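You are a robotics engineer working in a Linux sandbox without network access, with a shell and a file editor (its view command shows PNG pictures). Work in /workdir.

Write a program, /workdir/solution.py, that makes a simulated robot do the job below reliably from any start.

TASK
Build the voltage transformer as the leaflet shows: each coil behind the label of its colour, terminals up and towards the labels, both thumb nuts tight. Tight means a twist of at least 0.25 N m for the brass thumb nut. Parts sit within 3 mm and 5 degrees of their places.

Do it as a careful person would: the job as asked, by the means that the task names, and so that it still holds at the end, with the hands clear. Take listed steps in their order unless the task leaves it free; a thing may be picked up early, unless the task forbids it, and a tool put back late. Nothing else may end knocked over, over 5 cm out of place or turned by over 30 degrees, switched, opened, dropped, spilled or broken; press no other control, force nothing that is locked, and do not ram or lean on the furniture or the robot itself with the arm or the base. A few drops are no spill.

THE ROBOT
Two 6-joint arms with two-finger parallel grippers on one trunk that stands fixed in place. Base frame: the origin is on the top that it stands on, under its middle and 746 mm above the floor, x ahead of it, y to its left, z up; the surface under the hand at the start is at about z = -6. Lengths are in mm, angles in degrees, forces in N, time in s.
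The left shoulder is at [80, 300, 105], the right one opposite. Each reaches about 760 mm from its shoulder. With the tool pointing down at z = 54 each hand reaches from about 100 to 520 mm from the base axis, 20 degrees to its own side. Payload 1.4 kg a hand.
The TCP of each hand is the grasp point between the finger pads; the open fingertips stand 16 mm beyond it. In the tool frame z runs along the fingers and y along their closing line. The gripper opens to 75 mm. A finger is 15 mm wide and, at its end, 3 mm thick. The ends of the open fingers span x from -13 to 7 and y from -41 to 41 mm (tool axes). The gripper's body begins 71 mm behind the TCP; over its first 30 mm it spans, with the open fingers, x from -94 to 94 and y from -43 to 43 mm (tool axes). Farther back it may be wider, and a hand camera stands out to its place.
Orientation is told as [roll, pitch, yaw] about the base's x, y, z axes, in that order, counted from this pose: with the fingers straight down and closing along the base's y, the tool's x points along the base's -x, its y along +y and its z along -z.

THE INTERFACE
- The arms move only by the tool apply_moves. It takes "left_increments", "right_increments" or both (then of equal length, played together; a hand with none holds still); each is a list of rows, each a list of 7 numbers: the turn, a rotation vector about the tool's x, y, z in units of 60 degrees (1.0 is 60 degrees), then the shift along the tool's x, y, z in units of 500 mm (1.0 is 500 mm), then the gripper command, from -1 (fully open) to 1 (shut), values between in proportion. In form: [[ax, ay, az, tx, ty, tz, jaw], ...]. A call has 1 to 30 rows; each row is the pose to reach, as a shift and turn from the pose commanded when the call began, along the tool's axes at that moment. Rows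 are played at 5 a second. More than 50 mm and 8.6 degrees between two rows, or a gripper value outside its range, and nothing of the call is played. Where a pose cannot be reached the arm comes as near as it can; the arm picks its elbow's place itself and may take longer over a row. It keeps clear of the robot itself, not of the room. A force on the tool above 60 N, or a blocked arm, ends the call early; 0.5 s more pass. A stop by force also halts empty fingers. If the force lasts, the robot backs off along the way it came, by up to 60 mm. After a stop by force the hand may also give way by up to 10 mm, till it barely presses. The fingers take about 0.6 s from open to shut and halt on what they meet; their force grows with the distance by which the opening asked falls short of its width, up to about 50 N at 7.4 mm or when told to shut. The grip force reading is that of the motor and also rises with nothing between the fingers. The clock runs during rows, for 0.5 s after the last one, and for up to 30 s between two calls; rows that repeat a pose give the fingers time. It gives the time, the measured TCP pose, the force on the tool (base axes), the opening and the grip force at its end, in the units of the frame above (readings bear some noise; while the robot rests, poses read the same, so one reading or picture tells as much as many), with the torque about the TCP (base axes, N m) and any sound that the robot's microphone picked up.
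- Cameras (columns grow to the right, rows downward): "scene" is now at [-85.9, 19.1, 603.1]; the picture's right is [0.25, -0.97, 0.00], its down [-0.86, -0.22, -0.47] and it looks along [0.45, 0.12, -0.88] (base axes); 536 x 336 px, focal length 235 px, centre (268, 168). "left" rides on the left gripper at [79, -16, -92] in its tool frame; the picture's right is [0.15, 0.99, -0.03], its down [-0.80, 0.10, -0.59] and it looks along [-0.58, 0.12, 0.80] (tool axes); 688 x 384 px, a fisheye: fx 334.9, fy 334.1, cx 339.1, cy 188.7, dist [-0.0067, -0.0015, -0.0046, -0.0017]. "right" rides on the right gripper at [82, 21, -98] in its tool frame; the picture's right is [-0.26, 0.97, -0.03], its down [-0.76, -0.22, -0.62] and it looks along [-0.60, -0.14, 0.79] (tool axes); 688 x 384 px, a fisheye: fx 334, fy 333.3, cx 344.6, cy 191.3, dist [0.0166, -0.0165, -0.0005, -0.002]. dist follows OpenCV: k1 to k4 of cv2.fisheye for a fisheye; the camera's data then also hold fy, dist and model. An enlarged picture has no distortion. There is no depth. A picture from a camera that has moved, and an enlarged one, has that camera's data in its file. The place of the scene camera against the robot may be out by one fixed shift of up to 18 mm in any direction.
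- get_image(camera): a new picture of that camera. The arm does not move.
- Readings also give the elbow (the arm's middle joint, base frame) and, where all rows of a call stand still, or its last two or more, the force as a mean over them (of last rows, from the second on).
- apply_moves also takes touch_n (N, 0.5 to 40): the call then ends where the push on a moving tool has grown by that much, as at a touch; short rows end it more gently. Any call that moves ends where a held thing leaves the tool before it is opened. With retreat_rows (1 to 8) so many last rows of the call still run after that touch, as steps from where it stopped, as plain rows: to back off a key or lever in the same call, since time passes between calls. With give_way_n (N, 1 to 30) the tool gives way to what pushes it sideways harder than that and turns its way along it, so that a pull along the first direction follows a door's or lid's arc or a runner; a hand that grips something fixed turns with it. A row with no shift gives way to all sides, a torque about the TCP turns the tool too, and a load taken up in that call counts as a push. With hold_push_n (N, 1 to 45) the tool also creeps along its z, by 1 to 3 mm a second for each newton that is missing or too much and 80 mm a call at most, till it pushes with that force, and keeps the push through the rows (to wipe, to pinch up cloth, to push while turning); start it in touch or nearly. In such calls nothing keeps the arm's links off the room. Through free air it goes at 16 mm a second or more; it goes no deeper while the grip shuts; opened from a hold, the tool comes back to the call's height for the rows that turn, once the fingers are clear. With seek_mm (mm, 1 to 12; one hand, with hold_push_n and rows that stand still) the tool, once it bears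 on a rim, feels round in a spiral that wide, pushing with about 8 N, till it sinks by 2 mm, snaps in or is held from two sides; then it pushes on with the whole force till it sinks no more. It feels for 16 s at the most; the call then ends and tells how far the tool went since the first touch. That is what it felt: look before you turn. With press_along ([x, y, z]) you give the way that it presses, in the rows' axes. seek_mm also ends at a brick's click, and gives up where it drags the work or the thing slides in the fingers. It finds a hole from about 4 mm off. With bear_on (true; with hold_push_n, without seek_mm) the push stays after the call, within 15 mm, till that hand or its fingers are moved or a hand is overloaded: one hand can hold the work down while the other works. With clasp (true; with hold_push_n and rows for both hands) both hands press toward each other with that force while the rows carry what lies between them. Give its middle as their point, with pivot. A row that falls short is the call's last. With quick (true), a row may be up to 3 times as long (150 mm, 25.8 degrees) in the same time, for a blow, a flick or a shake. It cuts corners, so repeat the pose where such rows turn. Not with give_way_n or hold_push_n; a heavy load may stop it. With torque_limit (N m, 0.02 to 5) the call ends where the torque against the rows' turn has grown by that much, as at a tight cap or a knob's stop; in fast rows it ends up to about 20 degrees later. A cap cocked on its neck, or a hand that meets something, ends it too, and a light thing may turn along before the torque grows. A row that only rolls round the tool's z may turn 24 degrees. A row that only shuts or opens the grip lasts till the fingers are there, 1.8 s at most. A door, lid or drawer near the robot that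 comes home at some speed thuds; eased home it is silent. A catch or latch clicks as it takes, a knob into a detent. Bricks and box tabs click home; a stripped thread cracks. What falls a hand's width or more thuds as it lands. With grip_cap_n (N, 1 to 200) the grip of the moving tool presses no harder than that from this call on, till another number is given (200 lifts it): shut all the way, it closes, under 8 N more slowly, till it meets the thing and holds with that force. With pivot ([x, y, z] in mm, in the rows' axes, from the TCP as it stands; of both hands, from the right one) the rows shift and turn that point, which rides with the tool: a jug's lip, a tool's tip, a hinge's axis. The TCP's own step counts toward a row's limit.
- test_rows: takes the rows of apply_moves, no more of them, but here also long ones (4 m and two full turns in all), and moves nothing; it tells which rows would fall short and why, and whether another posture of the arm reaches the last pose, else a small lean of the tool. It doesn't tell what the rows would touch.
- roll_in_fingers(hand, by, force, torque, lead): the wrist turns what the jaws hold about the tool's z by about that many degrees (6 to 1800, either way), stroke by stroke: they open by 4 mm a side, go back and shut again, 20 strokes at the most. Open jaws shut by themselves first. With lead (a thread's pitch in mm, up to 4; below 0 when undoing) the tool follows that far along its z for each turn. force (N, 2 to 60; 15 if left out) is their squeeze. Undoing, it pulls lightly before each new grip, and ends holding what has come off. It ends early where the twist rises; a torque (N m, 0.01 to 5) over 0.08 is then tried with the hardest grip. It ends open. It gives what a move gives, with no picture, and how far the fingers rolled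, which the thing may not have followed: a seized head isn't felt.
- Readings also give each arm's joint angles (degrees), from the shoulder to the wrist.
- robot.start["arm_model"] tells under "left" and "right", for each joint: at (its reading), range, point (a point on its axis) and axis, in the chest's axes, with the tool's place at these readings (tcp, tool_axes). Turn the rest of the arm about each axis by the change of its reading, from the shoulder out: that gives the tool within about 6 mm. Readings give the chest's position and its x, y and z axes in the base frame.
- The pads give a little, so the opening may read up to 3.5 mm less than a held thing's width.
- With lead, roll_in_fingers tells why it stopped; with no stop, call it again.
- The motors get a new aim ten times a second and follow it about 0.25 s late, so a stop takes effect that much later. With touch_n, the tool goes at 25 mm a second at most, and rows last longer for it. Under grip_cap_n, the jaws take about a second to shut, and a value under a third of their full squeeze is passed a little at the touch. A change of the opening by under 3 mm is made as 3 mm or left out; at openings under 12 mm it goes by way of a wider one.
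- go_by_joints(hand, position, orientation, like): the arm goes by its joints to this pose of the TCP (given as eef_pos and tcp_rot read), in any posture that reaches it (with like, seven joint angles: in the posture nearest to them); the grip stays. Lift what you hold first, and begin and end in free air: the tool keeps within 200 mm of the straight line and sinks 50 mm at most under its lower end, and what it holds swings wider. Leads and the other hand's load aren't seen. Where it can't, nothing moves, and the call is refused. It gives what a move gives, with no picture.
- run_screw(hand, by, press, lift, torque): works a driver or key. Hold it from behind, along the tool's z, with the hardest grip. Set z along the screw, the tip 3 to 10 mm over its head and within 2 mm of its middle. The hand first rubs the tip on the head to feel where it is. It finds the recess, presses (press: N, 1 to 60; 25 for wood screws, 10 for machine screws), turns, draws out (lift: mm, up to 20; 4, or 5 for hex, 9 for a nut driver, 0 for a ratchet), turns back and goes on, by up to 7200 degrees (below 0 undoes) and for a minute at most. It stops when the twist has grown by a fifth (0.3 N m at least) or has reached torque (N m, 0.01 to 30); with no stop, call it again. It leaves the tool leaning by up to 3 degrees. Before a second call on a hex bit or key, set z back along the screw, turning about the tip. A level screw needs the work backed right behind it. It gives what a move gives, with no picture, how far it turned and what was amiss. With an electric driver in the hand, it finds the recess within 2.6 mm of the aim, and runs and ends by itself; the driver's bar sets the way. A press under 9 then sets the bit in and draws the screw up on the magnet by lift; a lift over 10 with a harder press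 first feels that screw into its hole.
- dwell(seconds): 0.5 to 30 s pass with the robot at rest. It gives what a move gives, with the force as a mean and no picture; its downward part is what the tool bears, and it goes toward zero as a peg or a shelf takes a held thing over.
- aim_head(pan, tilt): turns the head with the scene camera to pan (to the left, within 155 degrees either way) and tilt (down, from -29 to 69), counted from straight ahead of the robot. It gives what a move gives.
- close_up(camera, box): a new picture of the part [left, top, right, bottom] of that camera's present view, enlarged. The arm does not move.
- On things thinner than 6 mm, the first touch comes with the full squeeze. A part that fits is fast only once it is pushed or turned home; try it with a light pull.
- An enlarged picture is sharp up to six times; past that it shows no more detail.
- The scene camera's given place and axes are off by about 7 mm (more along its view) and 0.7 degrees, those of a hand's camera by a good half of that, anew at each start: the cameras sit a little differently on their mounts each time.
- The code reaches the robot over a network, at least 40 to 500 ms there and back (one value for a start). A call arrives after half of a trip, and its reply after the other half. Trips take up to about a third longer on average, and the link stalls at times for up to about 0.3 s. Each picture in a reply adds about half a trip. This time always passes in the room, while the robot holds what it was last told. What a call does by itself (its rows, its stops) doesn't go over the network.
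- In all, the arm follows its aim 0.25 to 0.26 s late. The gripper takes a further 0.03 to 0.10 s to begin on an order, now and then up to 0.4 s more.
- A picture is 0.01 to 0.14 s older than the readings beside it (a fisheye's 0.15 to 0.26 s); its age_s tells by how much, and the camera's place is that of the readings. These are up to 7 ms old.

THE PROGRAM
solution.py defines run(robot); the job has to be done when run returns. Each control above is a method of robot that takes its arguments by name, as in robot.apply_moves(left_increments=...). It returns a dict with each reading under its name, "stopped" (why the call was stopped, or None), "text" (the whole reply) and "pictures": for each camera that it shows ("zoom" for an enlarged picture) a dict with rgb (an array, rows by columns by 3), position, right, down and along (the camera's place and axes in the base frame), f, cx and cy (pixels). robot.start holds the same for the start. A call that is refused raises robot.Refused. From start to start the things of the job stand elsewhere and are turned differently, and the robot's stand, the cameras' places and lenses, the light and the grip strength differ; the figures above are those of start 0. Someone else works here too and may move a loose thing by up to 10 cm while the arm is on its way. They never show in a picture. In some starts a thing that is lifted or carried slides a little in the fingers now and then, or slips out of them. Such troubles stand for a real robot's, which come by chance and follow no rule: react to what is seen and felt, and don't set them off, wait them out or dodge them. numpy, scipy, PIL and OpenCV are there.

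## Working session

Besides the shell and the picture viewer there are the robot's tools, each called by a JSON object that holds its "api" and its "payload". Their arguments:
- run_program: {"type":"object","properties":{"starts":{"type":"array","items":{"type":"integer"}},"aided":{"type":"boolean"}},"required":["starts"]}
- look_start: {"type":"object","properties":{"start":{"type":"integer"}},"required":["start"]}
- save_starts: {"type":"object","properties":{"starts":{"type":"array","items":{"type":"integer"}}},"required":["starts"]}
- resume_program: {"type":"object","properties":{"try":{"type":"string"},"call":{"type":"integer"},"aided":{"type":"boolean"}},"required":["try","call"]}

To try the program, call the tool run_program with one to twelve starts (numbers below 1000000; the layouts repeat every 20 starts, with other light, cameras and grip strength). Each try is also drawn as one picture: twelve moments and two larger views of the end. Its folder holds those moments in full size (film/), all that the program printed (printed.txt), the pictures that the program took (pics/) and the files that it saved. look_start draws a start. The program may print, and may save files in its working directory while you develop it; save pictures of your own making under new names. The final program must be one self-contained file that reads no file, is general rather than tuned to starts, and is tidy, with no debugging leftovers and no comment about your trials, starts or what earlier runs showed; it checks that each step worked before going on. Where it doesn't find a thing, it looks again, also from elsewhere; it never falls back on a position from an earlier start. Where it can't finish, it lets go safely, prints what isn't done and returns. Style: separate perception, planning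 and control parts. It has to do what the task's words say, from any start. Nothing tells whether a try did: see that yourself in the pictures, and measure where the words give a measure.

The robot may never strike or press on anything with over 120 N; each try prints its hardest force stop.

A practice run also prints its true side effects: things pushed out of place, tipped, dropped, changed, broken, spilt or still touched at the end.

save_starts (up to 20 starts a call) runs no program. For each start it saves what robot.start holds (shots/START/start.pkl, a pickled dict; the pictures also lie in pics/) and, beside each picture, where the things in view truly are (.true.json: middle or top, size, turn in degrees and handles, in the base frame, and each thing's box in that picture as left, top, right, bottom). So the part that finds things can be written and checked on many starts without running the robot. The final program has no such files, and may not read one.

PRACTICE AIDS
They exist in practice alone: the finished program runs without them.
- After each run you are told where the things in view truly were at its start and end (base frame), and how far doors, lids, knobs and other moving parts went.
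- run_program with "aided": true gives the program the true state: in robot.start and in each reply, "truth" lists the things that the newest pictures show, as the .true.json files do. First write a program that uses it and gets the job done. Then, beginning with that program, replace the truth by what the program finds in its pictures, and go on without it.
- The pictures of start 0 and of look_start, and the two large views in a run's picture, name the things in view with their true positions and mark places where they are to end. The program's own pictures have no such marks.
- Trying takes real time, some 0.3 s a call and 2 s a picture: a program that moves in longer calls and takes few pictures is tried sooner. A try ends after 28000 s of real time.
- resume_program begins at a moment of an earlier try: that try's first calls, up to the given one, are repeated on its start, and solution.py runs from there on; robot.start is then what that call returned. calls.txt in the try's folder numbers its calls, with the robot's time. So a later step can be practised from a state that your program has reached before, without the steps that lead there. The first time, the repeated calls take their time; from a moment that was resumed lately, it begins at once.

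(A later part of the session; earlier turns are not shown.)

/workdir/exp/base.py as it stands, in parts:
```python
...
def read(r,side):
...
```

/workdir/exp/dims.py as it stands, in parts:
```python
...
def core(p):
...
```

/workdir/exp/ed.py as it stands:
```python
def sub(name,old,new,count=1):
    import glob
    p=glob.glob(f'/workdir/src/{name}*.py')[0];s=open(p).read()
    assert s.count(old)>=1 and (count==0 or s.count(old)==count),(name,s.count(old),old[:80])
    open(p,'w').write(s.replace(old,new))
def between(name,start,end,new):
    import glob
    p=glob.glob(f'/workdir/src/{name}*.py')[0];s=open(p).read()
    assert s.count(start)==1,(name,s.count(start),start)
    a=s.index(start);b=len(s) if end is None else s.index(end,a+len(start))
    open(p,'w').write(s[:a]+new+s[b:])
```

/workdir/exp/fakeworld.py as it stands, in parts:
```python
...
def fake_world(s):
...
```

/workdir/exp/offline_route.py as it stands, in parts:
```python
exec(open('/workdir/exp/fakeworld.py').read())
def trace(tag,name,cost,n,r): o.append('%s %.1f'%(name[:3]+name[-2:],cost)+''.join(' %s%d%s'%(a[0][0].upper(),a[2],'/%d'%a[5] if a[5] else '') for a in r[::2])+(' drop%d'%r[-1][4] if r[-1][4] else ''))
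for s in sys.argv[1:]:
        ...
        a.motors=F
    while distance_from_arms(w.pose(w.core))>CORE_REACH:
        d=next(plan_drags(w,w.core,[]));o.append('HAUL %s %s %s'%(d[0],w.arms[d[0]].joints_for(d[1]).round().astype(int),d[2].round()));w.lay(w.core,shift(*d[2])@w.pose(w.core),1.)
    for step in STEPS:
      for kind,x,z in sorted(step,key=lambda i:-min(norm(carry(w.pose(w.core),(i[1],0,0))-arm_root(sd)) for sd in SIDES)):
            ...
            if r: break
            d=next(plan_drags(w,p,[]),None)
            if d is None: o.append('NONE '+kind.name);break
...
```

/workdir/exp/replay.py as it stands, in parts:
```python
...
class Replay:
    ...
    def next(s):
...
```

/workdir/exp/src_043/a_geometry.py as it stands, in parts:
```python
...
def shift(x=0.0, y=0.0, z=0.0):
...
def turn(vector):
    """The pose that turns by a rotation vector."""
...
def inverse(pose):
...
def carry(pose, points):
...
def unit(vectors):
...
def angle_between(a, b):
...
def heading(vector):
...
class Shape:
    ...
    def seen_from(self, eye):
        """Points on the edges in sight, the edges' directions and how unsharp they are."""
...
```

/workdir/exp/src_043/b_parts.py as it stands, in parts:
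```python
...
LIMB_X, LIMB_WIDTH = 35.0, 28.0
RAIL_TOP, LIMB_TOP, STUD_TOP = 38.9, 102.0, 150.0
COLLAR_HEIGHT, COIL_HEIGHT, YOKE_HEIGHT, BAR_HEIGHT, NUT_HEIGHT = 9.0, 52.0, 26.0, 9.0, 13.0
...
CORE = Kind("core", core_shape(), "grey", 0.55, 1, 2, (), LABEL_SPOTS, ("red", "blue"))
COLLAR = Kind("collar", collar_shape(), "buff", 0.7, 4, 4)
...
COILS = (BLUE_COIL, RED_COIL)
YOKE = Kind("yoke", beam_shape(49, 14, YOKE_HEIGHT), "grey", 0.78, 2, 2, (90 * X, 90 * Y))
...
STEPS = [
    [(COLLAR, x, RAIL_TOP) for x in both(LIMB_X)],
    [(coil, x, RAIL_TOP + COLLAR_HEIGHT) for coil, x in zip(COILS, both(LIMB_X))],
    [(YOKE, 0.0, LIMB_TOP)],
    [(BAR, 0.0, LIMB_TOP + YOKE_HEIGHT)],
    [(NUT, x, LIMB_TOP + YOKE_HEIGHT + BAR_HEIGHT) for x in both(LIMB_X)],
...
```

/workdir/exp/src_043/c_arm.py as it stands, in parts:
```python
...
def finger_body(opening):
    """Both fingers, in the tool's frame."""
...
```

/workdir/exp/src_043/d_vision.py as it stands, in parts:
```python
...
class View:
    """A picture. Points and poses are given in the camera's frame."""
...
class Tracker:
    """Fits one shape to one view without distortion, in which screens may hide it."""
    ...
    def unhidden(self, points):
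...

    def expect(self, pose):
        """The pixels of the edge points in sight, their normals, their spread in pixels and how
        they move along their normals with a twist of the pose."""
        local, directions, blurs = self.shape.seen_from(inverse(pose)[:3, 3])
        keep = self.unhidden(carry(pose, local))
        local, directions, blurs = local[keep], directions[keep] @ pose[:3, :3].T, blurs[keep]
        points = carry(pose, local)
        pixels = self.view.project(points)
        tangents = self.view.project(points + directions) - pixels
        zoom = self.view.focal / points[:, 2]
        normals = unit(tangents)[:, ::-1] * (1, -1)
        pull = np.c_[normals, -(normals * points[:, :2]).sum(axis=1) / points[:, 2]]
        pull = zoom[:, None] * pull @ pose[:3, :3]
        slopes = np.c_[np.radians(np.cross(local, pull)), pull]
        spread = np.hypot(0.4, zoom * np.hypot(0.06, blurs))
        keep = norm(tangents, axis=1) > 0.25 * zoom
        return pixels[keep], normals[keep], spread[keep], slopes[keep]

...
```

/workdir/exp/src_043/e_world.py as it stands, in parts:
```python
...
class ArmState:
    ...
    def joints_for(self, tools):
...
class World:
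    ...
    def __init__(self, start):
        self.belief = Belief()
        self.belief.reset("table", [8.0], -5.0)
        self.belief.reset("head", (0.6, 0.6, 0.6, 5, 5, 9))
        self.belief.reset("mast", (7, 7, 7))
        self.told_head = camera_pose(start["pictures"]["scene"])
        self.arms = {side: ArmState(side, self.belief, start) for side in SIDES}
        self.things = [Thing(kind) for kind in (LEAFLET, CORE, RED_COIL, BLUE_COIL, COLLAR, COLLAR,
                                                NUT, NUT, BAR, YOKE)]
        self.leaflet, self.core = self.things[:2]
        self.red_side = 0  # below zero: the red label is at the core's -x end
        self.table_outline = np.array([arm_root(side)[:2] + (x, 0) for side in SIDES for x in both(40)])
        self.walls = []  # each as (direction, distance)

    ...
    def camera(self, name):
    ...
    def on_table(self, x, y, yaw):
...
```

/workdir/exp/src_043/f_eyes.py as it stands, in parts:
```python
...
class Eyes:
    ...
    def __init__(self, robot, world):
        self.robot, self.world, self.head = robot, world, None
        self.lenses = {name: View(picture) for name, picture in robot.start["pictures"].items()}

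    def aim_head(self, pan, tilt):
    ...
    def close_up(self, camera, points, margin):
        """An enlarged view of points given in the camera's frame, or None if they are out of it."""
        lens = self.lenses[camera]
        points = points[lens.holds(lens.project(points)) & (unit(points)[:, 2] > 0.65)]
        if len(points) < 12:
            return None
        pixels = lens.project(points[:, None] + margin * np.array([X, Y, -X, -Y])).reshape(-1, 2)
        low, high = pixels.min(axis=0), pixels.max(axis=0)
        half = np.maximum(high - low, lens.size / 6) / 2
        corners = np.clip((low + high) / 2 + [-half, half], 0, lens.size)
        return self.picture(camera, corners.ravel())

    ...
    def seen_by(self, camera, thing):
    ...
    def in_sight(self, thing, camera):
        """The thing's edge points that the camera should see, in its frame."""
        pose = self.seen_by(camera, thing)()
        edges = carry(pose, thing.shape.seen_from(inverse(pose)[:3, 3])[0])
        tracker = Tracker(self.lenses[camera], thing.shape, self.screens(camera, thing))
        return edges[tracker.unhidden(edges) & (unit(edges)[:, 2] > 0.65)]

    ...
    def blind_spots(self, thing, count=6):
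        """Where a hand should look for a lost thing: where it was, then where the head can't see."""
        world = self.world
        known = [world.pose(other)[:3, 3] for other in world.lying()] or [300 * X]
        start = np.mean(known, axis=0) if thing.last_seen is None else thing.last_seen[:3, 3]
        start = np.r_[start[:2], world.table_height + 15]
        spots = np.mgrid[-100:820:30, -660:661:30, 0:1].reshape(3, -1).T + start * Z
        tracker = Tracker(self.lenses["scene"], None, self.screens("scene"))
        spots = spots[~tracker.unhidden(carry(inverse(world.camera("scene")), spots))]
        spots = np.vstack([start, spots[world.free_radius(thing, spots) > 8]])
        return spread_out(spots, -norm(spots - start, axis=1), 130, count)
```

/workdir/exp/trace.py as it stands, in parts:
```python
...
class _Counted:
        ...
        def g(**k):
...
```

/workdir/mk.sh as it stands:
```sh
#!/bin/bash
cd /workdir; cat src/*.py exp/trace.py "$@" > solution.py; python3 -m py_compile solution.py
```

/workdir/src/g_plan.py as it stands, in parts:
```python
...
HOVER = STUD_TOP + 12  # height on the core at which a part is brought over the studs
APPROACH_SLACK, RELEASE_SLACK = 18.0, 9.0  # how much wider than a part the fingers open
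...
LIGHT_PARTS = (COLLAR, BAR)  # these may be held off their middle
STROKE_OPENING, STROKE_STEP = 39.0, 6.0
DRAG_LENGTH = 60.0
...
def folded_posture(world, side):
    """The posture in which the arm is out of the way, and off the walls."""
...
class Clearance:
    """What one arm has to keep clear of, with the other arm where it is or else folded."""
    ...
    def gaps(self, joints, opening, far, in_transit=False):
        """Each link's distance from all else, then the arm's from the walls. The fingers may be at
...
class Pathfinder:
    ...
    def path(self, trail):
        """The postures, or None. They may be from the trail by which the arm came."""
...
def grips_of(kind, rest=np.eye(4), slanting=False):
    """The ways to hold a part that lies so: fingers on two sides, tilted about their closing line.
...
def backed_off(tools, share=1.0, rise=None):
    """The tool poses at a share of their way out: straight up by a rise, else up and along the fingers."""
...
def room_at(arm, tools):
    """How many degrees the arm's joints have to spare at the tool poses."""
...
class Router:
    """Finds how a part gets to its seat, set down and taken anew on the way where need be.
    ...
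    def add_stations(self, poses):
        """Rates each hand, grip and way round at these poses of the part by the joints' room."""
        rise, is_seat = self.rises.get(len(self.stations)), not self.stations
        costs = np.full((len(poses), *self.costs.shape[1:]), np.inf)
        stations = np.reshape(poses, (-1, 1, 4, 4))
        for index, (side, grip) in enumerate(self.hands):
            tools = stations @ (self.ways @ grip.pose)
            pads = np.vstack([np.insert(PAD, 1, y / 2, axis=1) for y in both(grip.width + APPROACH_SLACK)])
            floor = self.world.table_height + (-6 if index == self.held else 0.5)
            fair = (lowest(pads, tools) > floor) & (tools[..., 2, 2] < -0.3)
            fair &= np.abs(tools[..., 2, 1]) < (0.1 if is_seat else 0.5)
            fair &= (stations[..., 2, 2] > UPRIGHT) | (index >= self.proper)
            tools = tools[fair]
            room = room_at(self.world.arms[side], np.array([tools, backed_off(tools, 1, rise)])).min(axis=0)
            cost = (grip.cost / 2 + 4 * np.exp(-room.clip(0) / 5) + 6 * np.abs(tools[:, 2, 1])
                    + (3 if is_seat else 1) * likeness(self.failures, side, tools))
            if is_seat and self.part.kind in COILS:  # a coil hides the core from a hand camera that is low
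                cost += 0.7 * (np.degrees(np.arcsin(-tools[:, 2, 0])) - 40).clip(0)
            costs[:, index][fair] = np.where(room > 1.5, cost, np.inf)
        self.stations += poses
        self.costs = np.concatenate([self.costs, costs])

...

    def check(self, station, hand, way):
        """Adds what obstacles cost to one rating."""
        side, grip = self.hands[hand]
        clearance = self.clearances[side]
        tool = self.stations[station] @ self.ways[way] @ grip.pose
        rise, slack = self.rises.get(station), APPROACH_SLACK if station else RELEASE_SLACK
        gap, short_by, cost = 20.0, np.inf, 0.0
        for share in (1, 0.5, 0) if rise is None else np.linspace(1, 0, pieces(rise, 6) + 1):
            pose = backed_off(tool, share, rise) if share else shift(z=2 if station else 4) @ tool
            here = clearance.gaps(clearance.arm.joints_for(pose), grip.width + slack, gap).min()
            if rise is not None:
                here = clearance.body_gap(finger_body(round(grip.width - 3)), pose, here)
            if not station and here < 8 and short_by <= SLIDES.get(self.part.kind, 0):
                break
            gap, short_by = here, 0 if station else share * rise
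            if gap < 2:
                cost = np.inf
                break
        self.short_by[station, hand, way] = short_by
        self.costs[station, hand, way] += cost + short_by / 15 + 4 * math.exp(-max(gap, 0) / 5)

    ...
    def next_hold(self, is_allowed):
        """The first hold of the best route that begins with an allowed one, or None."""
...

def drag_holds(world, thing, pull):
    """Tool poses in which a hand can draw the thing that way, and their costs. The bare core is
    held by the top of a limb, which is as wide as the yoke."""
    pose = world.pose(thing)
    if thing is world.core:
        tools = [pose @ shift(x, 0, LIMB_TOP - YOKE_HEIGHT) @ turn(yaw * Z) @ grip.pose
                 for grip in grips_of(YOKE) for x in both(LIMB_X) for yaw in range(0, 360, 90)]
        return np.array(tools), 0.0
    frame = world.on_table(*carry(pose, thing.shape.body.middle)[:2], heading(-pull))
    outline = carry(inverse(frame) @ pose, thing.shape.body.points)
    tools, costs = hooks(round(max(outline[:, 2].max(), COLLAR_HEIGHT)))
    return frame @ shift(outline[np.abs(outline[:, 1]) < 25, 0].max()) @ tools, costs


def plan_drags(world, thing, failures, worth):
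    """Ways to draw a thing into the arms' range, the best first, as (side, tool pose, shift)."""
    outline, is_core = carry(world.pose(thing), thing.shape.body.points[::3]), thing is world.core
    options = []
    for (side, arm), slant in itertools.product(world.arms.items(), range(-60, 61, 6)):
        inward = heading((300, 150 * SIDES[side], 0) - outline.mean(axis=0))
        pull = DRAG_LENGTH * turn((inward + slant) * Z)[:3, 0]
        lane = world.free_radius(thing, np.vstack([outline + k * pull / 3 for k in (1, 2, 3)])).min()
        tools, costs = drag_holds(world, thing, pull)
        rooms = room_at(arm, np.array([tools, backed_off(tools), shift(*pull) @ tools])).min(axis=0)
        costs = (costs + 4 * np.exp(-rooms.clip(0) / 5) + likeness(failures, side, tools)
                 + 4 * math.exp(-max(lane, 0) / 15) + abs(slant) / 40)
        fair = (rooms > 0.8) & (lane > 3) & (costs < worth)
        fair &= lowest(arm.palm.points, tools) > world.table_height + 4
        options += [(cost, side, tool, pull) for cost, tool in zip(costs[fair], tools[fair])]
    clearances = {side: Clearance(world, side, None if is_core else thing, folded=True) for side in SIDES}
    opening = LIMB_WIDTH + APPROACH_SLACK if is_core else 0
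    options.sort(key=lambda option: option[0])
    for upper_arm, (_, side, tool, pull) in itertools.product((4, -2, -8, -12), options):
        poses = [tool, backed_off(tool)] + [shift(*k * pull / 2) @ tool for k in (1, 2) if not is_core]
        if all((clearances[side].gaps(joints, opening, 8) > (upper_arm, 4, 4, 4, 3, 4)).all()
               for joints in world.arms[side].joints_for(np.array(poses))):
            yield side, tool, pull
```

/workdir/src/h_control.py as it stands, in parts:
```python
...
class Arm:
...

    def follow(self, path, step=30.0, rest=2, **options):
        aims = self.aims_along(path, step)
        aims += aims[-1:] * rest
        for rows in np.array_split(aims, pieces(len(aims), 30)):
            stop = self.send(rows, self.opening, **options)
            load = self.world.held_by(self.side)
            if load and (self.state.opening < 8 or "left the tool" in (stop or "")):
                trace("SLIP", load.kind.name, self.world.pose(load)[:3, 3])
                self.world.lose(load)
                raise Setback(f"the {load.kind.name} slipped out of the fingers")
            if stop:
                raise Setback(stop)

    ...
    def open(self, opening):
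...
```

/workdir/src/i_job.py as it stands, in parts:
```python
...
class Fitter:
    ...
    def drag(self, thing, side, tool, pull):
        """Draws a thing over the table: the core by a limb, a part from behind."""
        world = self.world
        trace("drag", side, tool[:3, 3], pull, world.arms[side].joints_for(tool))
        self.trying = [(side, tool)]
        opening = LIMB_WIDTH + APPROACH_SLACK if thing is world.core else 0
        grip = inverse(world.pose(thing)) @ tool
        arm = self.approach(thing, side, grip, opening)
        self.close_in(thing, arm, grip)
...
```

```bash
cd /workdir && python3 - <<'E'
import sys; sys.path.insert(0,'exp')
from ed import *
sub('d_','''    def expect(self, pose):''','''    def in_sight(self, pose):
        """The edge points, in the camera's frame, that an enlarged picture would show of the shape."""
        edges = carry(pose, self.shape.seen_from(inverse(pose)[:3, 3])[0])
        return edges[self.unhidden(edges) & (unit(edges)[:, 2] > 0.65)]

    def expect(self, pose):''')
sub('e_','''        self.arms = {side: ArmState''','''        self.lenses = {name: View(picture) for name, picture in start["pictures"].items()}
        self.arms = {side: ArmState''')
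sub('f_','''        self.lenses = {name: View(picture) for name, picture in robot.start["pictures"].items()}
''','')
sub('f_','lens = self.lenses[camera]','lens = self.world.lenses[camera]')
sub('f_','Tracker(self.lenses["scene"]','Tracker(world.lenses["scene"]')
between('f_','''        pose = self.seen_by(camera, thing)()
        edges = carry''','''
    def follow''','''        tracker = Tracker(self.world.lenses[camera], thing.shape, self.screens(camera, thing))
        return tracker.in_sight(self.seen_by(camera, thing)())
''')
sub('g_','''            if is_seat and self.part.kind in COILS:  # a coil hides the core from a hand camera that is low
                cost += 0.7 * (np.degrees(np.arcsin(-tools[:, 2, 0])) - 40).clip(0)
''','')
sub('g_','''    def check(self, station, hand, way):
        """Adds what obstacles cost to one rating."""''','''    def blindness(self, side, grip, way):
        """What it costs that a held coil, as it meets the limb, hides the core from the hand's camera."""
        world, mount = self.world, self.world.arms[side].mount
        coil = inverse(grip.pose @ mount)
        at_mouth = self.stations[0] @ self.ways[way] @ shift(z=LIMB_TOP - HOVER + self.rises[0])
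        screens = [(self.part.shape.body, coil, 1.0), (finger_body(round(grip.width)), inverse(mount), 1.5)]
        tracker = Tracker(world.lenses[side], world.core.shape, screens)
        trace("blind", side, round(angle_between(grip.pose[:3, 0], Z) - 90), len(tracker.in_sight(coil @ inverse(at_mouth) @ world.pose(world.core))))
        return max(0, 110 - len(tracker.in_sight(coil @ inverse(at_mouth) @ world.pose(world.core)))) / 8

    def check(self, station, hand, way):
        """Adds what obstacles and a poor view cost to one rating."""''')
sub('g_','''        self.short_by[station, hand, way] = short_by
''','''        if not station and self.part.kind in COILS:
            cost += self.blindness(side, grip, way)
        self.short_by[station, hand, way] = short_by
''')
between('g_','def drag_holds(','''    frame = world.on_table(*carry(pose''','''def drag_holds(world, thing, pull):
    """Tool poses in which a hand can draw the thing that way, and their costs. A light part is hooked.
    The yoke is held by an end, and the bare core by the top of a limb, which is as wide."""
    pose = world.pose(thing)
    if thing.kind in HEAVY:
        height = LIMB_TOP - YOKE_HEIGHT if thing.kind is CORE else 0
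        frame = shift(z=height) @ world.on_table(*carry(pose, YOKE_HEIGHT / 2 * Z)[:2], heading(pose[:3, 0]))
        tools = np.array([frame @ shift(x) @ turn(yaw * Z) @ grip.pose for grip in grips_of(YOKE)
                          for x in both(LIMB_X) for yaw in range(0, 360, 90 if height else 180)])
        return tools, 0.0
''')
sub('g_','''STROKE_OPENING, STROKE_STEP''','''HEAVY = (CORE, YOKE)  # these are dragged in a grip
STROKE_OPENING, STROKE_STEP''')
sub('g_','opening = LIMB_WIDTH + APPROACH_SLACK if is_core else 0','opening = LIMB_WIDTH + APPROACH_SLACK if thing.kind in HEAVY else 0')
sub('i_','opening = LIMB_WIDTH + APPROACH_SLACK if thing is world.core else 0','opening = LIMB_WIDTH + APPROACH_SLACK if thing.kind in HEAVY else 0')
E
./mk.sh; head -c 900 exp/fakeworld.py; cat > /tmp/yk.py <<'E'
exec(open('/workdir/exp/fakeworld.py').read())
def trace(*a): pass
w=fake_world('13')
for side,a in w.arms.items(): a.motors=folded_posture(w,side)
p=next(p for p in w.things if p.kind is YOKE)
a=w.arms['left']
G={s:np.array([turn(y*Z)@g.pose for g in grips_of(YOKE,slanting=s) for y in (0,180)]) for s in (False,True)}
for yaw in (0,25,45,65,85):
  for X0 in (600,630,655,680,710,740):
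    P=w.on_table(X0,255,yaw); o=[]
    for s in (False,True):
        for x in (0,-35,-42):
            T=P@shift(x)@G[s]
            o.append(room_at(a,np.array([T,backed_off(T)])).min(axis=0).max())
    print(yaw,X0,np.round(o).clip(-9).astype(int))
E
OMP_NUM_THREADS=1 python3 /tmp/yk.py
```

```text
exec(open('/workdir/exp/lib.py').read());exec(open('/workdir/exp/trace.py').read())
import json,glob
def fake_world(s):
    w=World(pickle.load(open(f'/workdir/shots/{s}/start.pkl','rb')))
    st=pickle.load(open(f'/workdir/shots/{s}/start.pkl','rb'))
    T=json.load(open(f'/workdir/shots/{s}/pics/000_scene.true.json'))['things']
    w.belief.reset('table',[1.],T[0]['foot_top_z'][0])
    for p in pickle.load(open(glob.glob(f'/workdir/runs/02[67]_start{s}/pano.bin')[0],'rb'))+[st['pictures']['scene']]:
        v=View(p);w.told_head=v.told_pose;TableMap(w,'scene',[v])
    for t in T:
        th=next(x for x in w.things if x.kind.name in t['name'] and not x.place);w.lay(th,true_pose(t),1.)
    w.things=[t for t in w.things if t.place];w.place_walls()
    return w
0 600 [64 66 64 62 64 62]
0 630 [61 66 64 63 60 62]
0 655 [58 65 64 52 64 64]
0 680 [47 58 57 41 56 59]
0 710 [35 49 52 29 43 46]
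0 740 [22 37 40 17 31 34]
25 600 [54 55 55 60 64 62]
25 630 [50 52 52 62 60 62]
25 655 [47 49 49 51 61 60]
25 680 [37 47 46 41 53 55]
25 710 [25 36 38 29 41 43]
25 740 [13 24 26 16 28 31]
45 600 [34 36 36 52 50 50]
45 630 [30 31 31 41 47 48]
45 655 [27 27 26 39 39 39]
45 680 [18 23 24 29 36 37]
45 710 [ 6 12 13 17 24 25]
45 740 [-3  1  2  6 13 14]
65 600 [ 8  5  5 31 30 30]
65 630 [-3 -3 -3 22 20 20]
65 655 [-3 -3 -3 13 11 11]
65 680 [-3 -3 -3  4  3  3]
65 710 [-3 -3 -3 -3 -3 -3]
65 740 [-3 -3 -3 -3 -3 -3]
85 600 [-9 -9 -9 15 15 15]
85 630 [-8 -8 -8  4  4  4]
85 655 [-7 -7 -7 -3 -3 -3]
85 680 [-7 -7 -7 -3 -3 -3]
85 710 [-6 -6 -6 -3 -3 -3]
85 740 [-5 -5 -5 -3 -3 -3]
```

```bash
cd /workdir && cat > /tmp/yk.py <<'E'
exec(open('/workdir/exp/fakeworld.py').read())
def trace(*a): print(*a) if a[0]=='route' else 0
w=fake_world('13')
for side,a in w.arms.items(): a.motors=folded_posture(w,side)
w.things=[t for t in w.things if t.kind not in (COLLAR,*COILS)]
p=next(p for p in w.things if p.kind is YOKE)
a=w.arms['left']; c=Clearance(w,'left',p,folded=True)
P=w.pose(p)
for x in (0,-35,35):
  for g in grips_of(YOKE):
    for y in (0,180):
        T=P@shift(x)@turn(y*Z)@g.pose
        r=room_at(a,np.array([T,backed_off(T)])).min()
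        if r>0: print(x,y,round(angle_between(g.pose[:3,0],Z)-90),round(r),a.joints_for(T).round(),c.gaps(a.joints_for(T),46,30).round())
Router(w,p,shift(0,0,LIMB_TOP),[]).next_hold(lambda h:True)
for d in itertools.islice(plan_drags(w,p,[],99),3): print(d[0],d[1][:3,3],d[2])
E
OMP_NUM_THREADS=1 python3 /tmp/yk.py | sed 's/  */ /g' | cut -c1-200
```

```text
0 0 42 0 [-11. 67. -58. -35. 34. 48.] [30. 30. 30. 3. 30. 30.]
0 0 48 7 [-12. 61. -42. -49. 39. 46.] [30. 30. 30. 3. 30. 30.]
0 0 54 14 [-13. 57. -32. -60. 43. 44.] [30. 30. 21. -7. 30. 30.]
0 0 60 21 [-15. 55. -24. -71. 48. 41.] [ 30. 30. 11. -24. 30. 30.]
0 0 66 27 [-16. 54. -17. -84. 53. 36.] [ 30. 30. 3. -39. 30. 30.]
-35 0 42 6 [-14. 59. -42. -41. 35. 51.] [ 30. 30. 21. -16. 30. 30.]
-35 0 48 12 [-15. 55. -33. -51. 40. 50.] [ 30. 30. 9. -17. 30. 30.]
-35 0 54 19 [-17. 53. -25. -60. 45. 48.] [ 30. 30. 4. -18. 30. 30.]
-35 0 60 25 [-18. 51. -18. -71. 50. 45.] [ 30. 30. 6. -24. 30. 30.]
-35 0 66 27 [-19. 50. -11. -82. 55. 40.] [ 30. 30. 7. -39. 30. 30.]
35 0 48 1 [ -9. 70. -59. -42. 37. 43.] [30. 30. 30. 8. 30. 30.]
35 0 54 8 [-10. 63. -43. -57. 42. 41.] [30. 30. 30. -7. 30. 30.]
35 0 60 15 [-12. 59. -32. -70. 46. 37.] [ 30. 30. 30. -24. 30. 30.]
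35 0 66 21 [-13. 58. -24. -83. 50. 33.] [ 30. 30. 23. -39. 30. 30.]
route yoke 6.5 43 [('left', array([655., 255.]), 23, 3.5, 0, 18), ('left', array([160., -20.]), 23, 2.0, 0, 18), ('right', array([160., -20.]), 24, 0.2, 0, 0), ('right', array([341., 34.]), 24, 0.8, 0
left [677.48 277.48 15.38] [-59.98 1.54 0. ]
left [677.48 277.48 15.38] [-59.49 7.8 0. ]
left [677.48 277.48 15.38] [-58.35 13.98 0. ]
```

```bash
cd /workdir && sed -i 's/CORE_REACH/EASY_REACH/; s/plan_drags(w,w.core,\[\])/plan_drags(w,w.core,[],99)/; s/plan_drags(w,p,\[\])/plan_drags(w,p,[],99)/' exp/offline_route.py && python3 - <<'E'
s=open('/workdir/exp/offline_route.py').read()
s=s.replace("def trace(tag,name,cost,n,r): o","def trace(tag,name,cost,n,r=None): o.append('v%s%d:%d'%(name[0],cost,n)) if tag=='blind' and n<110 else None if tag=='blind' else o")
open('/workdir/exp/offline_route.py','w').write(s)
open('/tmp/offline_coil.py','w').write(s.replace("for step in STEPS:","for step in STEPS[:2]:"))
E
(OMP_NUM_THREADS=1 python3 /tmp/offline_coil.py 0 1 2 3 4 5 6 7 8 9 > /tmp/o1 2>&1 &  OMP_NUM_THREADS=1 python3 /tmp/offline_coil.py 10 11 12 13 14 15 16 18 19 > /tmp/o2 2>&1; wait); cat /tmp/o1 /tmp/o2 | sed 's/colar[^|]*|//g; s/HAUL[^|]*|/H|/g; s/DRAG[^|]*|/D|/g' | cut -c1-250
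```

```text
0 3s bluil 1.2 L12 L24|redil 3.8 R24 drop34
1 4s vr36:106|vr42:62|redil 1.2 L18 L30|vl48:84|vl42:76|vl54:103|vl36:88|bluil 4.9 L54 drop34
2 2s vr42:96|vr48:65|vr54:67|vr60:77|vr66:91|redil 2.8 R18|bluil 3.0 R18
3 3s fold left [-20. -32.]|vr42:107|vr48:61|vr54:58|redil 2.4 R36|bluil 1.6 L48
4 2s vr42:32|vr36:60|vr48:20|bluil 1.5 R24 L36|redil 3.8 L24 drop34
5 4s fold left [-20. -32.]|redil 1.6 R30 R36|vr54:81|vl54:4|bluil 1.4 R36
6 6s redil 1.5 L30|bluil 2.8 L42
7 4s vl36:82|vl42:53|bluil 1.1 L12 R24|vl48:96|redil 1.4 L30
8 4s bluil 1.1 R36|vl54:20|vl60:9|redil 1.7 R12 R-36
9 4s redil 0.9 R30|vr60:83|bluil 1.8 R36
10 4s vr42:73|vr48:60|redil 1.4 R24 R30|bluil 2.2 R36
11 5s bluil 3.6 R-24|vr36:108|vr42:89|vr48:83|vr54:96|vr60:108|redil 1.5 L18
12 6s fold left [ 0. -24.]|H|H|H|H|D|vl36:91|vl42:61|redil 1.1 R12 L30|bluil 1.0 R12 L24
13 4s vr36:70|vr42:47|bluil 1.1 R6 L30|vr54:33|vr48:91|vr60:18|vr66:16|redil 3.2 L24 drop34
14 3s fold right [ 0. -24.]|bluil 1.3 L30|vr36:100|vr42:68|redil 0.9 R30
15 3s fold right [ 20. -24.]|vl42:88|vl48:68|vl54:70|vr48:74|vr54:68|vl60:75|vr60:86|redil 2.5 L42 L36|vl60:54|vl66:22|bluil 2.1 L42
16 4s vl54:96|vl60:92|redil 1.6 L36|bluil 2.4 L-18
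18 4s bluil 1.2 L24|redil 6.0 L30 drop34
19 3s vl42:104|vl48:95|vl54:94|vl60:95|vl66:91|bluil 2.6 L18 drop11|vr48:27|vr42:52|vr54:11|vr60:5|vr66:8|vr36:85|redil 3.9 L24 drop40
```

{"api": "run_program", "payload": {"starts": [13,33,53,6013,5012,32,61,43,66,55,68,71], "aided": true}}

```text
start 13: the program ran to its end; ended at 1486 s after 778 calls; force stops 0; side effects: none; picture: runs/046_start13/film.png
truly, at the start (base frame, mm): transformer core middle [341.0, 34.0, 72.0], turned -149.0 degrees; pressboard collar middle [276.0, 171.0, 1.0], turned -164.0 degrees; red coil middle [406.0, 237.0, 28.0], turned -120.0 degrees; pressboard collar middle [133.0, 83.0, 1.0], turned -58.0 degrees; blue coil middle [258.0, -107.0, 28.0], turned 19.0 degrees; iron yoke middle [655.0, 255.0, 10.0], turned 45.0 degrees; clamp bar middle [96.0, -100.0, 1.0], turned -50.0 degrees; brass thumb nut middle [536.0, 439.0, 3.0], turned -54.0 degrees; brass thumb nut middle [208.0, -148.0, 3.0], turned 55.0 degrees; transformer leaflet middle [519.0, -98.0, 129.0], turned -120.0 degrees
truly, at the end (base frame, mm): transformer core middle [341.0, 34.0, 72.0], turned -150.0 degrees; pressboard collar middle [371.0, 52.0, 40.0], turned -150.0 degrees; red coil middle [371.0, 51.0, 76.0], turned -150.0 degrees; pressboard collar middle [311.0, 16.0, 40.0], turned -149.0 degrees; blue coil middle [311.0, 16.0, 76.0], turned -149.0 degrees; iron yoke middle [341.0, 34.0, 112.0], turned -150.0 degrees; clamp bar middle [341.0, 34.0, 129.0], turned -150.0 degrees; brass thumb nut middle [310.0, 16.0, 140.0], turned -151.0 degrees; brass thumb nut middle [371.0, 52.0, 140.0], turned 49.0 degrees; transformer leaflet middle [519.0, -98.0, 129.0], turned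 -120.0 degrees
                                                                                                                                                                                                                                                                                                                                                                                                                                                                                                                                                                                                                                                                                                                                                                                                                                                                                                                                                                                                                                                                                                                                                                                                                                                                                                                                                                                                                                                                                                                                                                                                                                                                                                                                                                                                                                                                                                                                                                                                                                                                                                                                                                                                                                                                                                                                                                                                                                                                                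                                                                                                                  .

start 33: the program ran to its end; ended at 1710 s after 917 calls; force stops 0; side effects: none; picture: runs/046_start33/film.png
truly, at the start (base frame, mm): transformer core middle [341.0, 34.0, 72.0], turned -149.0 degrees; pressboard collar middle [276.0, 171.0, 1.0], turned -164.0 degrees; red coil middle [406.0, 237.0, 28.0], turned -120.0 degrees; pressboard collar middle [133.0, 83.0, 1.0], turned -58.0 degrees; blue coil middle [258.0, -107.0, 28.0], turned 19.0 degrees; iron yoke middle [655.0, 255.0, 10.0], turned 45.0 degrees; clamp bar middle [96.0, -100.0, 1.0], turned -50.0 degrees; brass thumb nut middle [536.0, 439.0, 3.0], turned -54.0 degrees; brass thumb nut middle [208.0, -148.0, 3.0], turned 55.0 degrees; transformer leaflet middle [519.0, -98.0, 129.0], turned -120.0 degrees
truly, at the end (base frame, mm): transformer core middle [341.0, 34.0, 72.0], turned -150.0 degrees; pressboard collar middle [371.0, 52.0, 40.0], turned -149.0 degrees; red coil middle [371.0, 52.0, 76.0], turned -150.0 degrees; pressboard collar middle [311.0, 17.0, 40.0], turned -150.0 degrees; blue coil middle [311.0, 16.0, 76.0], turned -150.0 degrees; iron yoke middle [340.0, 35.0, 112.0], turned -150.0 degrees; clamp bar middle [341.0, 35.0, 129.0], turned -150.0 degrees; brass thumb nut middle [310.0, 16.0, 140.0], turned -150.0 degrees; brass thumb nut middle [371.0, 52.0, 140.0], turned 51.0 degrees; transformer leaflet middle [519.0, -98.0, 129.0], turned -120.0 degrees
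                                                                                                                                                                                                                                                                                                                                                                                                                                                                                                                                                                                                                                                                                                                                                                                                                                                                                                                                                                                                                                                                                                                                                                                                                                                                                                                                                                                                                                                                                                                                                                                                                                                                                                                                                                                                                                                                                                                                                                                                                                                                                                                                                                                                                                                                                                                                                                                                                                                                                                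                                                                                                  .

start 53: the program ran to its end; ended at 1588 s after 900 calls; force stops 0; side effects: none; picture: runs/046_start53/film.png
truly, at the start (base frame, mm): transformer core middle [341.0, 34.0, 72.0], turned -149.0 degrees; pressboard collar middle [276.0, 171.0, 1.0], turned -164.0 degrees; red coil middle [406.0, 237.0, 28.0], turned -120.0 degrees; pressboard collar middle [133.0, 83.0, 1.0], turned -58.0 degrees; blue coil middle [258.0, -107.0, 28.0], turned 19.0 degrees; iron yoke middle [655.0, 255.0, 10.0], turned 45.0 degrees; clamp bar middle [96.0, -100.0, 1.0], turned -50.0 degrees; brass thumb nut middle [208.0, -148.0, 3.0], turned 55.0 degrees; transformer leaflet middle [519.0, -98.0, 129.0], turned -120.0 degrees
truly, at the end (base frame, mm): transformer core middle [341.0, 34.0, 72.0], turned -149.0 degrees; pressboard collar middle [371.0, 52.0, 40.0], turned -150.0 degrees; red coil middle [371.0, 51.0, 76.0], turned -150.0 degrees; pressboard collar middle [311.0, 16.0, 40.0], turned -149.0 degrees; blue coil middle [310.0, 15.0, 76.0], turned -150.0 degrees; iron yoke middle [340.0, 34.0, 112.0], turned -149.0 degrees; clamp bar middle [341.0, 34.0, 129.0], turned -149.0 degrees; brass thumb nut middle [311.0, 16.0, 140.0], turned -135.0 degrees; brass thumb nut middle [371.0, 52.0, 140.0], turned 66.0 degrees; transformer leaflet middle [519.0, -98.0, 129.0], turned -120.0 degrees
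                                                                                                                                                                                                                                                                                                                                                                                                                                                                                                                                                                                                                                                                                                                                                                                                                                                                                                                                                                                                                                                                                                                                                                                                                                                                                                                                                                                                                                                                                                                                                                                                                                                                                                                                                                                                                                                                                                                                                                                                                                                                                                                                                                                                                                                                                                                                                                                                                                                                                                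                                                                                                  .

start 6013: the program ran to its end; ended at 358 s after 380 calls; force stops 0; side effects: none; picture: runs/046_start6013/film.png
truly, at the start (base frame, mm): transformer core middle [341.0, 34.0, 72.0], turned -149.0 degrees; pressboard collar middle [276.0, 171.0, 1.0], turned -164.0 degrees; red coil middle [406.0, 237.0, 28.0], turned -120.0 degrees; pressboard collar middle [133.0, 83.0, 1.0], turned -58.0 degrees; blue coil middle [258.0, -107.0, 28.0], turned 19.0 degrees; iron yoke middle [655.0, 255.0, 10.0], turned 45.0 degrees; clamp bar middle [96.0, -100.0, 1.0], turned -50.0 degrees; brass thumb nut middle [208.0, -148.0, 3.0], turned 55.0 degrees; transformer leaflet middle [519.0, -98.0, 129.0], turned -120.0 degrees
truly, at the end (base frame, mm): transformer core middle [341.0, 34.0, 72.0], turned -149.0 degrees; pressboard collar middle [371.0, 51.0, 40.0], turned -149.0 degrees; red coil middle [371.0, 52.0, 76.0], turned -149.0 degrees; pressboard collar middle [311.0, 16.0, 40.0], turned -149.0 degrees; blue coil middle [311.0, 16.0, 76.0], turned -149.0 degrees; iron yoke middle [655.0, 255.0, 10.0], turned 45.0 degrees; clamp bar middle [96.0, -100.0, 1.0], turned -50.0 degrees; brass thumb nut middle [536.0, 439.0, 3.0], turned -54.0 degrees; brass thumb nut middle [208.0, -148.0, 3.0], turned 55.0 degrees; transformer leaflet middle [519.0, -98.0, 129.0], turned -120.0 degrees
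                                                                                                                                                                                                                                                                                                                                                                                                                                                                                                                                                                                                                                                                                                                                                                                                                                                                                                                                                                                                                                                                                                                                                                                                                                                                                                                                                                                                                                                                                                                                                                                                                                                                                                                                                                                                                                                                                                                                                                                                                                                                                                                                                                                                                                                                                                                                                                                                                                                                                                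                                                                                                  .

start 5012: the program ran to its end; ended at 2002 s after 1105 calls; force stops 0; side effects: none; picture: runs/046_start5012/film.png
truly, at the start (base frame, mm): transformer core middle [627.0, 12.0, 71.0], turned -18.0 degrees; pressboard collar middle [632.0, -183.0, 1.0], turned 112.0 degrees; red coil middle [273.0, -37.0, 27.0], turned -179.0 degrees; pressboard collar middle [147.0, -161.0, 1.0], turned 133.0 degrees; blue coil middle [458.0, -228.0, 27.0], turned 140.0 degrees; iron yoke middle [655.0, -331.0, 9.0], turned 148.0 degrees; clamp bar middle [344.0, -150.0, 1.0], turned 72.0 degrees; brass thumb nut middle [760.0, -167.0, 3.0], turned -92.0 degrees; brass thumb nut middle [91.0, 32.0, 3.0], turned -90.0 degrees; transformer leaflet middle [368.0, -410.0, 129.0], turned 169.0 degrees
truly, at the end (base frame, mm): transformer core middle [434.0, 100.0, 71.0], turned -32.0 degrees; pressboard collar middle [464.0, 81.0, 40.0], turned 147.0 degrees; red coil middle [405.0, 119.0, 75.0], turned -32.0 degrees; pressboard collar middle [405.0, 119.0, 40.0], turned -122.0 degrees; blue coil middle [464.0, 82.0, 75.0], turned -32.0 degrees; iron yoke middle [435.0, 100.0, 111.0], turned -32.0 degrees; clamp bar middle [435.0, 100.0, 129.0], turned 147.0 degrees; brass thumb nut middle [464.0, 81.0, 140.0], turned -103.0 degrees; brass thumb nut middle [405.0, 119.0, 140.0], turned 44.0 degrees; transformer leaflet middle [368.0, -410.0, 129.0], turned 169.0 degrees
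                                                                                                                                                                                                                                                                                                                                                                                                                                                                                                                                                                                                                                                                                                                                                                                                                                                                                                                                                                                                                                                                                                                                                                                                                                                                                                                                                                                                                                                                                                                                                                                                                                                                                                                                                                                                                                                                                                                                                                                                                                                                                                                                                                                                                                                                                                                                                                                                                                                                                                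                                                                                                  .

start 32: the program ran to its end; ended at 1668 s after 1018 calls; force stops 0; side effects: none; picture: runs/046_start32/film.png
truly, at the start (base frame, mm): transformer core middle [627.0, 12.0, 71.0], turned -18.0 degrees; pressboard collar middle [632.0, -183.0, 1.0], turned 112.0 degrees; red coil middle [273.0, -37.0, 27.0], turned -179.0 degrees; pressboard collar middle [147.0, -161.0, 1.0], turned 133.0 degrees; blue coil middle [458.0, -228.0, 27.0], turned 140.0 degrees; iron yoke middle [655.0, -331.0, 9.0], turned 148.0 degrees; clamp bar middle [344.0, -150.0, 1.0], turned 72.0 degrees; brass thumb nut middle [760.0, -167.0, 3.0], turned -92.0 degrees; brass thumb nut middle [91.0, 32.0, 3.0], turned -90.0 degrees; transformer leaflet middle [368.0, -410.0, 129.0], turned 169.0 degrees
truly, at the end (base frame, mm): transformer core middle [407.0, 51.0, 71.0], turned -26.0 degrees; pressboard collar middle [438.0, 36.0, 40.0], turned 154.0 degrees; red coil middle [376.0, 66.0, 75.0], turned -26.0 degrees; pressboard collar middle [375.0, 66.0, 40.0], turned 154.0 degrees; blue coil middle [438.0, 35.0, 75.0], turned -26.0 degrees; iron yoke middle [407.0, 51.0, 111.0], turned -26.0 degrees; clamp bar middle [407.0, 51.0, 129.0], turned 153.0 degrees; brass thumb nut middle [375.0, 66.0, 140.0], turned -66.0 degrees; brass thumb nut middle [438.0, 35.0, 140.0], turned 22.0 degrees; transformer leaflet middle [368.0, -410.0, 129.0], turned 169.0 degrees
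                                                                                                                                                                                                                                                                                                                                                                                                                                                                                                                                                                                                                                                                                                                                                                                                                                                                                                                                                                                                                                                                                                                                                                                                                                                                                                                                                                                                                                                                                                                                                                                                                                                                                                                                                                                                                                                                                                                                                                                                                                                                                                                                                                                                                                                                                                                                                                                                                                                                                                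                                                                                                  .

start 61: the program ran to its end; ended at 1496 s after 815 calls; force stops 0; side effects: none; picture: runs/046_start61/film.png
truly, at the start (base frame, mm): transformer core middle [180.0, -166.0, 67.0], turned 85.0 degrees; pressboard collar middle [283.0, 148.0, -4.0], turned -67.0 degrees; red coil middle [430.0, 58.0, 23.0], turned -110.0 degrees; pressboard collar middle [382.0, -49.0, -4.0], turned 175.0 degrees; blue coil middle [424.0, -181.0, 23.0], turned 110.0 degrees; iron yoke middle [91.0, -67.0, 5.0], turned 97.0 degrees; clamp bar middle [540.0, -415.0, -4.0], turned -34.0 degrees; brass thumb nut middle [413.0, 225.0, -2.0], turned -115.0 degrees; brass thumb nut middle [290.0, -372.0, -2.0], turned 41.0 degrees; transformer leaflet middle [590.0, -112.0, 124.0], turned -88.0 degrees
truly, at the end (base frame, mm): transformer core middle [177.0, -166.0, 67.0], turned 83.0 degrees; pressboard collar middle [173.0, -201.0, 35.0], turned -7.0 degrees; red coil middle [173.0, -201.0, 71.0], turned 83.0 degrees; pressboard collar middle [181.0, -131.0, 35.0], turned 83.0 degrees; blue coil middle [181.0, -131.0, 71.0], turned 83.0 degrees; iron yoke middle [177.0, -166.0, 107.0], turned 83.0 degrees; clamp bar middle [176.0, -167.0, 124.0], turned 83.0 degrees; brass thumb nut middle [181.0, -131.0, 135.0], turned -156.0 degrees; brass thumb nut middle [173.0, -201.0, 135.0], turned -120.0 degrees
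                                                                                                                                                                                                                                                                                                                                                                                                                                                                                                                                                                                                                                                                                                                                                                                                                                                                                                                                                                                                                                                                                                                                                                                                                                                                                                                                                                                                                                                                                                                                                                                                                                                                                                                                                                                                                                                                                                                                                                                                                                                                                                                                                                                                                                                                                                                                                                                                                                                                                                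                                                                                                  .

start 43: the program ran to its end; ended at 1314 s after 704 calls; force stops 0; side effects: none; picture: runs/046_start43/film.png
truly, at the start (base frame, mm): transformer core middle [296.0, -214.0, 75.0], turned -49.0 degrees; pressboard collar middle [154.0, 54.0, 4.0], turned 117.0 degrees; red coil middle [534.0, -231.0, 31.0], turned 8.0 degrees; pressboard collar middle [253.0, -337.0, 4.0], turned -157.0 degrees; blue coil middle [240.0, -24.0, 31.0], turned -17.0 degrees; iron yoke middle [436.0, -131.0, 13.0], turned -9.0 degrees; clamp bar middle [427.0, -397.0, 4.0], turned 129.0 degrees; brass thumb nut middle [75.0, -87.0, 6.0], turned -101.0 degrees; brass thumb nut middle [585.0, -396.0, 6.0], turned 55.0 degrees; transformer leaflet middle [526.0, -7.0, 132.0], turned -39.0 degrees
truly, at the end (base frame, mm): transformer core middle [295.0, -214.0, 75.0], turned -49.0 degrees; pressboard collar middle [272.0, -189.0, 43.0], turned 41.0 degrees; red coil middle [273.0, -188.0, 79.0], turned -49.0 degrees; pressboard collar middle [318.0, -241.0, 43.0], turned -49.0 degrees; blue coil middle [318.0, -240.0, 79.0], turned -49.0 degrees; iron yoke middle [295.0, -215.0, 115.0], turned -49.0 degrees; clamp bar middle [295.0, -214.0, 132.0], turned 131.0 degrees; brass thumb nut middle [272.0, -188.0, 143.0], turned 140.0 degrees; brass thumb nut middle [318.0, -241.0, 143.0], turned 75.0 degrees
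                                                                                                                                                                                                                                                                                                                                                                                                                                                                                                                                                                                                                                                                                                                                                                                                                                                                                                                                                                                                                                                                                                                                                                                                                                                                                                                                                                                                                                                                                                                                                                                                                                                                                                                                                                                                                                                                                                                                                                                                                                                                                                                                                                                                                                                                                                                                                                                                                                                                                                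                                                                                                  .

start 66: the program ran to its end; ended at 1263 s after 745 calls; force stops 0; side effects: none; picture: runs/046_start66/film.png
truly, at the start (base frame, mm): transformer core middle [215.0, 43.0, 70.0], turned 2.0 degrees; pressboard collar middle [170.0, 185.0, 0.0], turned 156.0 degrees; red coil middle [320.0, 159.0, 26.0], turned -118.0 degrees; pressboard collar middle [391.0, 38.0, 0.0], turned -158.0 degrees; blue coil middle [329.0, -185.0, 26.0], turned -91.0 degrees; iron yoke middle [418.0, 290.0, 8.0], turned 67.0 degrees; clamp bar middle [223.0, -265.0, 0.0], turned 122.0 degrees; brass thumb nut middle [222.0, 271.0, 2.0], turned 139.0 degrees; brass thumb nut middle [292.0, -375.0, 2.0], turned -21.0 degrees; transformer leaflet middle [607.0, 103.0, 128.0], turned -90.0 degrees
truly, at the end (base frame, mm): transformer core middle [215.0, 43.0, 70.0], turned 2.0 degrees; pressboard collar middle [180.0, 42.0, 39.0], turned -178.0 degrees; red coil middle [180.0, 42.0, 74.0], turned 2.0 degrees; pressboard collar middle [249.0, 45.0, 39.0], turned -177.0 degrees; blue coil middle [250.0, 45.0, 74.0], turned 2.0 degrees; iron yoke middle [214.0, 43.0, 110.0], turned 2.0 degrees; clamp bar middle [214.0, 43.0, 128.0], turned -178.0 degrees; brass thumb nut middle [250.0, 44.0, 139.0], turned 45.0 degrees; brass thumb nut middle [180.0, 42.0, 139.0], turned -105.0 degrees
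                                                                                                                                                                                                                                                                                                                                                                                                                                                                                                                                                                                                                                                                                                                                                                                                                                                                                                                                                                                                                                                                                                                                                                                                                                                                                                                                                                                                                                                                                                                                                                                                                                                                                                                                                                                                                                                                                                                                                                                                                                                                                                                                                                                                                                                                                                                                                                                                                                                                                                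                                                                                                  .

start 55: the simulator could not run this start; take another

start 68: the program ran to its end; ended at 1285 s after 718 calls; force stops 0; side effects: none; picture: runs/046_start68/film.png
truly, at the start (base frame, mm): transformer core middle [368.0, -202.0, 72.0], turned 144.0 degrees; pressboard collar middle [243.0, 70.0, 2.0], turned 51.0 degrees; red coil middle [496.0, -371.0, 28.0], turned -22.0 degrees; pressboard collar middle [419.0, -579.0, 2.0], turned 51.0 degrees; blue coil middle [202.0, -103.0, 28.0], turned -61.0 degrees; iron yoke middle [350.0, -2.0, 10.0], turned 97.0 degrees; clamp bar middle [672.0, -408.0, 2.0], turned -166.0 degrees; brass thumb nut middle [93.0, 16.0, 4.0], turned -124.0 degrees; brass thumb nut middle [570.0, -539.0, 4.0], turned 90.0 degrees; transformer leaflet middle [573.0, -10.0, 130.0], turned -47.0 degrees
truly, at the end (base frame, mm): transformer core middle [368.0, -202.0, 72.0], turned 144.0 degrees; pressboard collar middle [396.0, -222.0, 41.0], turned -36.0 degrees; red coil middle [395.0, -223.0, 76.0], turned 143.0 degrees; pressboard collar middle [340.0, -181.0, 41.0], turned 54.0 degrees; blue coil middle [340.0, -182.0, 76.0], turned 144.0 degrees; iron yoke middle [368.0, -202.0, 112.0], turned -37.0 degrees; clamp bar middle [368.0, -202.0, 130.0], turned 144.0 degrees; brass thumb nut middle [339.0, -181.0, 141.0], turned 95.0 degrees; brass thumb nut middle [396.0, -223.0, 141.0], turned 89.0 degrees
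                                                                                                                                                                                                                                                                                                                                                                                                                                                                                                                                                                                                                                                                                                                                                                                                                                                                                                                                                                                                                                                                                                                                                                                                                                                                                                                                                                                                                                                                                                                                                                                                                                                                                                                                                                                                                                                                                                                                                                                                                                                                                                                                                                                                                                                                                                                                                                                                                                                                                                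                                                                                                  .

start 71: the program ran to its end; ended at 1221 s after 783 calls; force stops 0; side effects: none; picture: runs/046_start71/film.png
truly, at the start (base frame, mm): transformer core middle [204.0, 51.0, 65.0], turned 87.0 degrees; pressboard collar middle [454.0, 409.0, -5.0], turned -152.0 degrees; red coil middle [336.0, 148.0, 21.0], turned 51.0 degrees; pressboard collar middle [153.0, -134.0, -5.0], turned -65.0 degrees; blue coil middle [371.0, -184.0, 21.0], turned -138.0 degrees; iron yoke middle [465.0, 133.0, 3.0], turned 60.0 degrees; clamp bar middle [229.0, -395.0, -5.0], turned 147.0 degrees; brass thumb nut middle [303.0, 284.0, -3.0], turned -5.0 degrees; brass thumb nut middle [371.0, -254.0, -3.0], turned -30.0 degrees; transformer leaflet middle [602.0, -15.0, 123.0], turned -94.0 degrees
truly, at the end (base frame, mm): transformer core middle [204.0, 51.0, 65.0], turned 87.0 degrees; pressboard collar middle [203.0, 16.0, 34.0], turned -93.0 degrees; red coil middle [203.0, 16.0, 69.0], turned 86.0 degrees; pressboard collar middle [207.0, 86.0, 34.0], turned -93.0 degrees; blue coil middle [207.0, 86.0, 69.0], turned 87.0 degrees; iron yoke middle [204.0, 51.0, 105.0], turned -93.0 degrees; clamp bar middle [205.0, 50.0, 123.0], turned -93.0 degrees; brass thumb nut middle [206.0, 86.0, 134.0], turned -45.0 degrees; brass thumb nut middle [202.0, 16.0, 134.0], turned 24.0 degrees
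                                                                                                                                                                                                                                                                                                                                                                                                                                                                                                                                                                                                                                                                                                                                                                                                                                                                                                                                                                                                                                                                                                                                                                                                                                                                                                                                                                                                                                                                                                                                                                                                                                                                                                                                                                                                                                                                                                                                                                                                                                                                                                                                                                                                                                                                                                                                                                                                                                                                                                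                                                                                                  .
```

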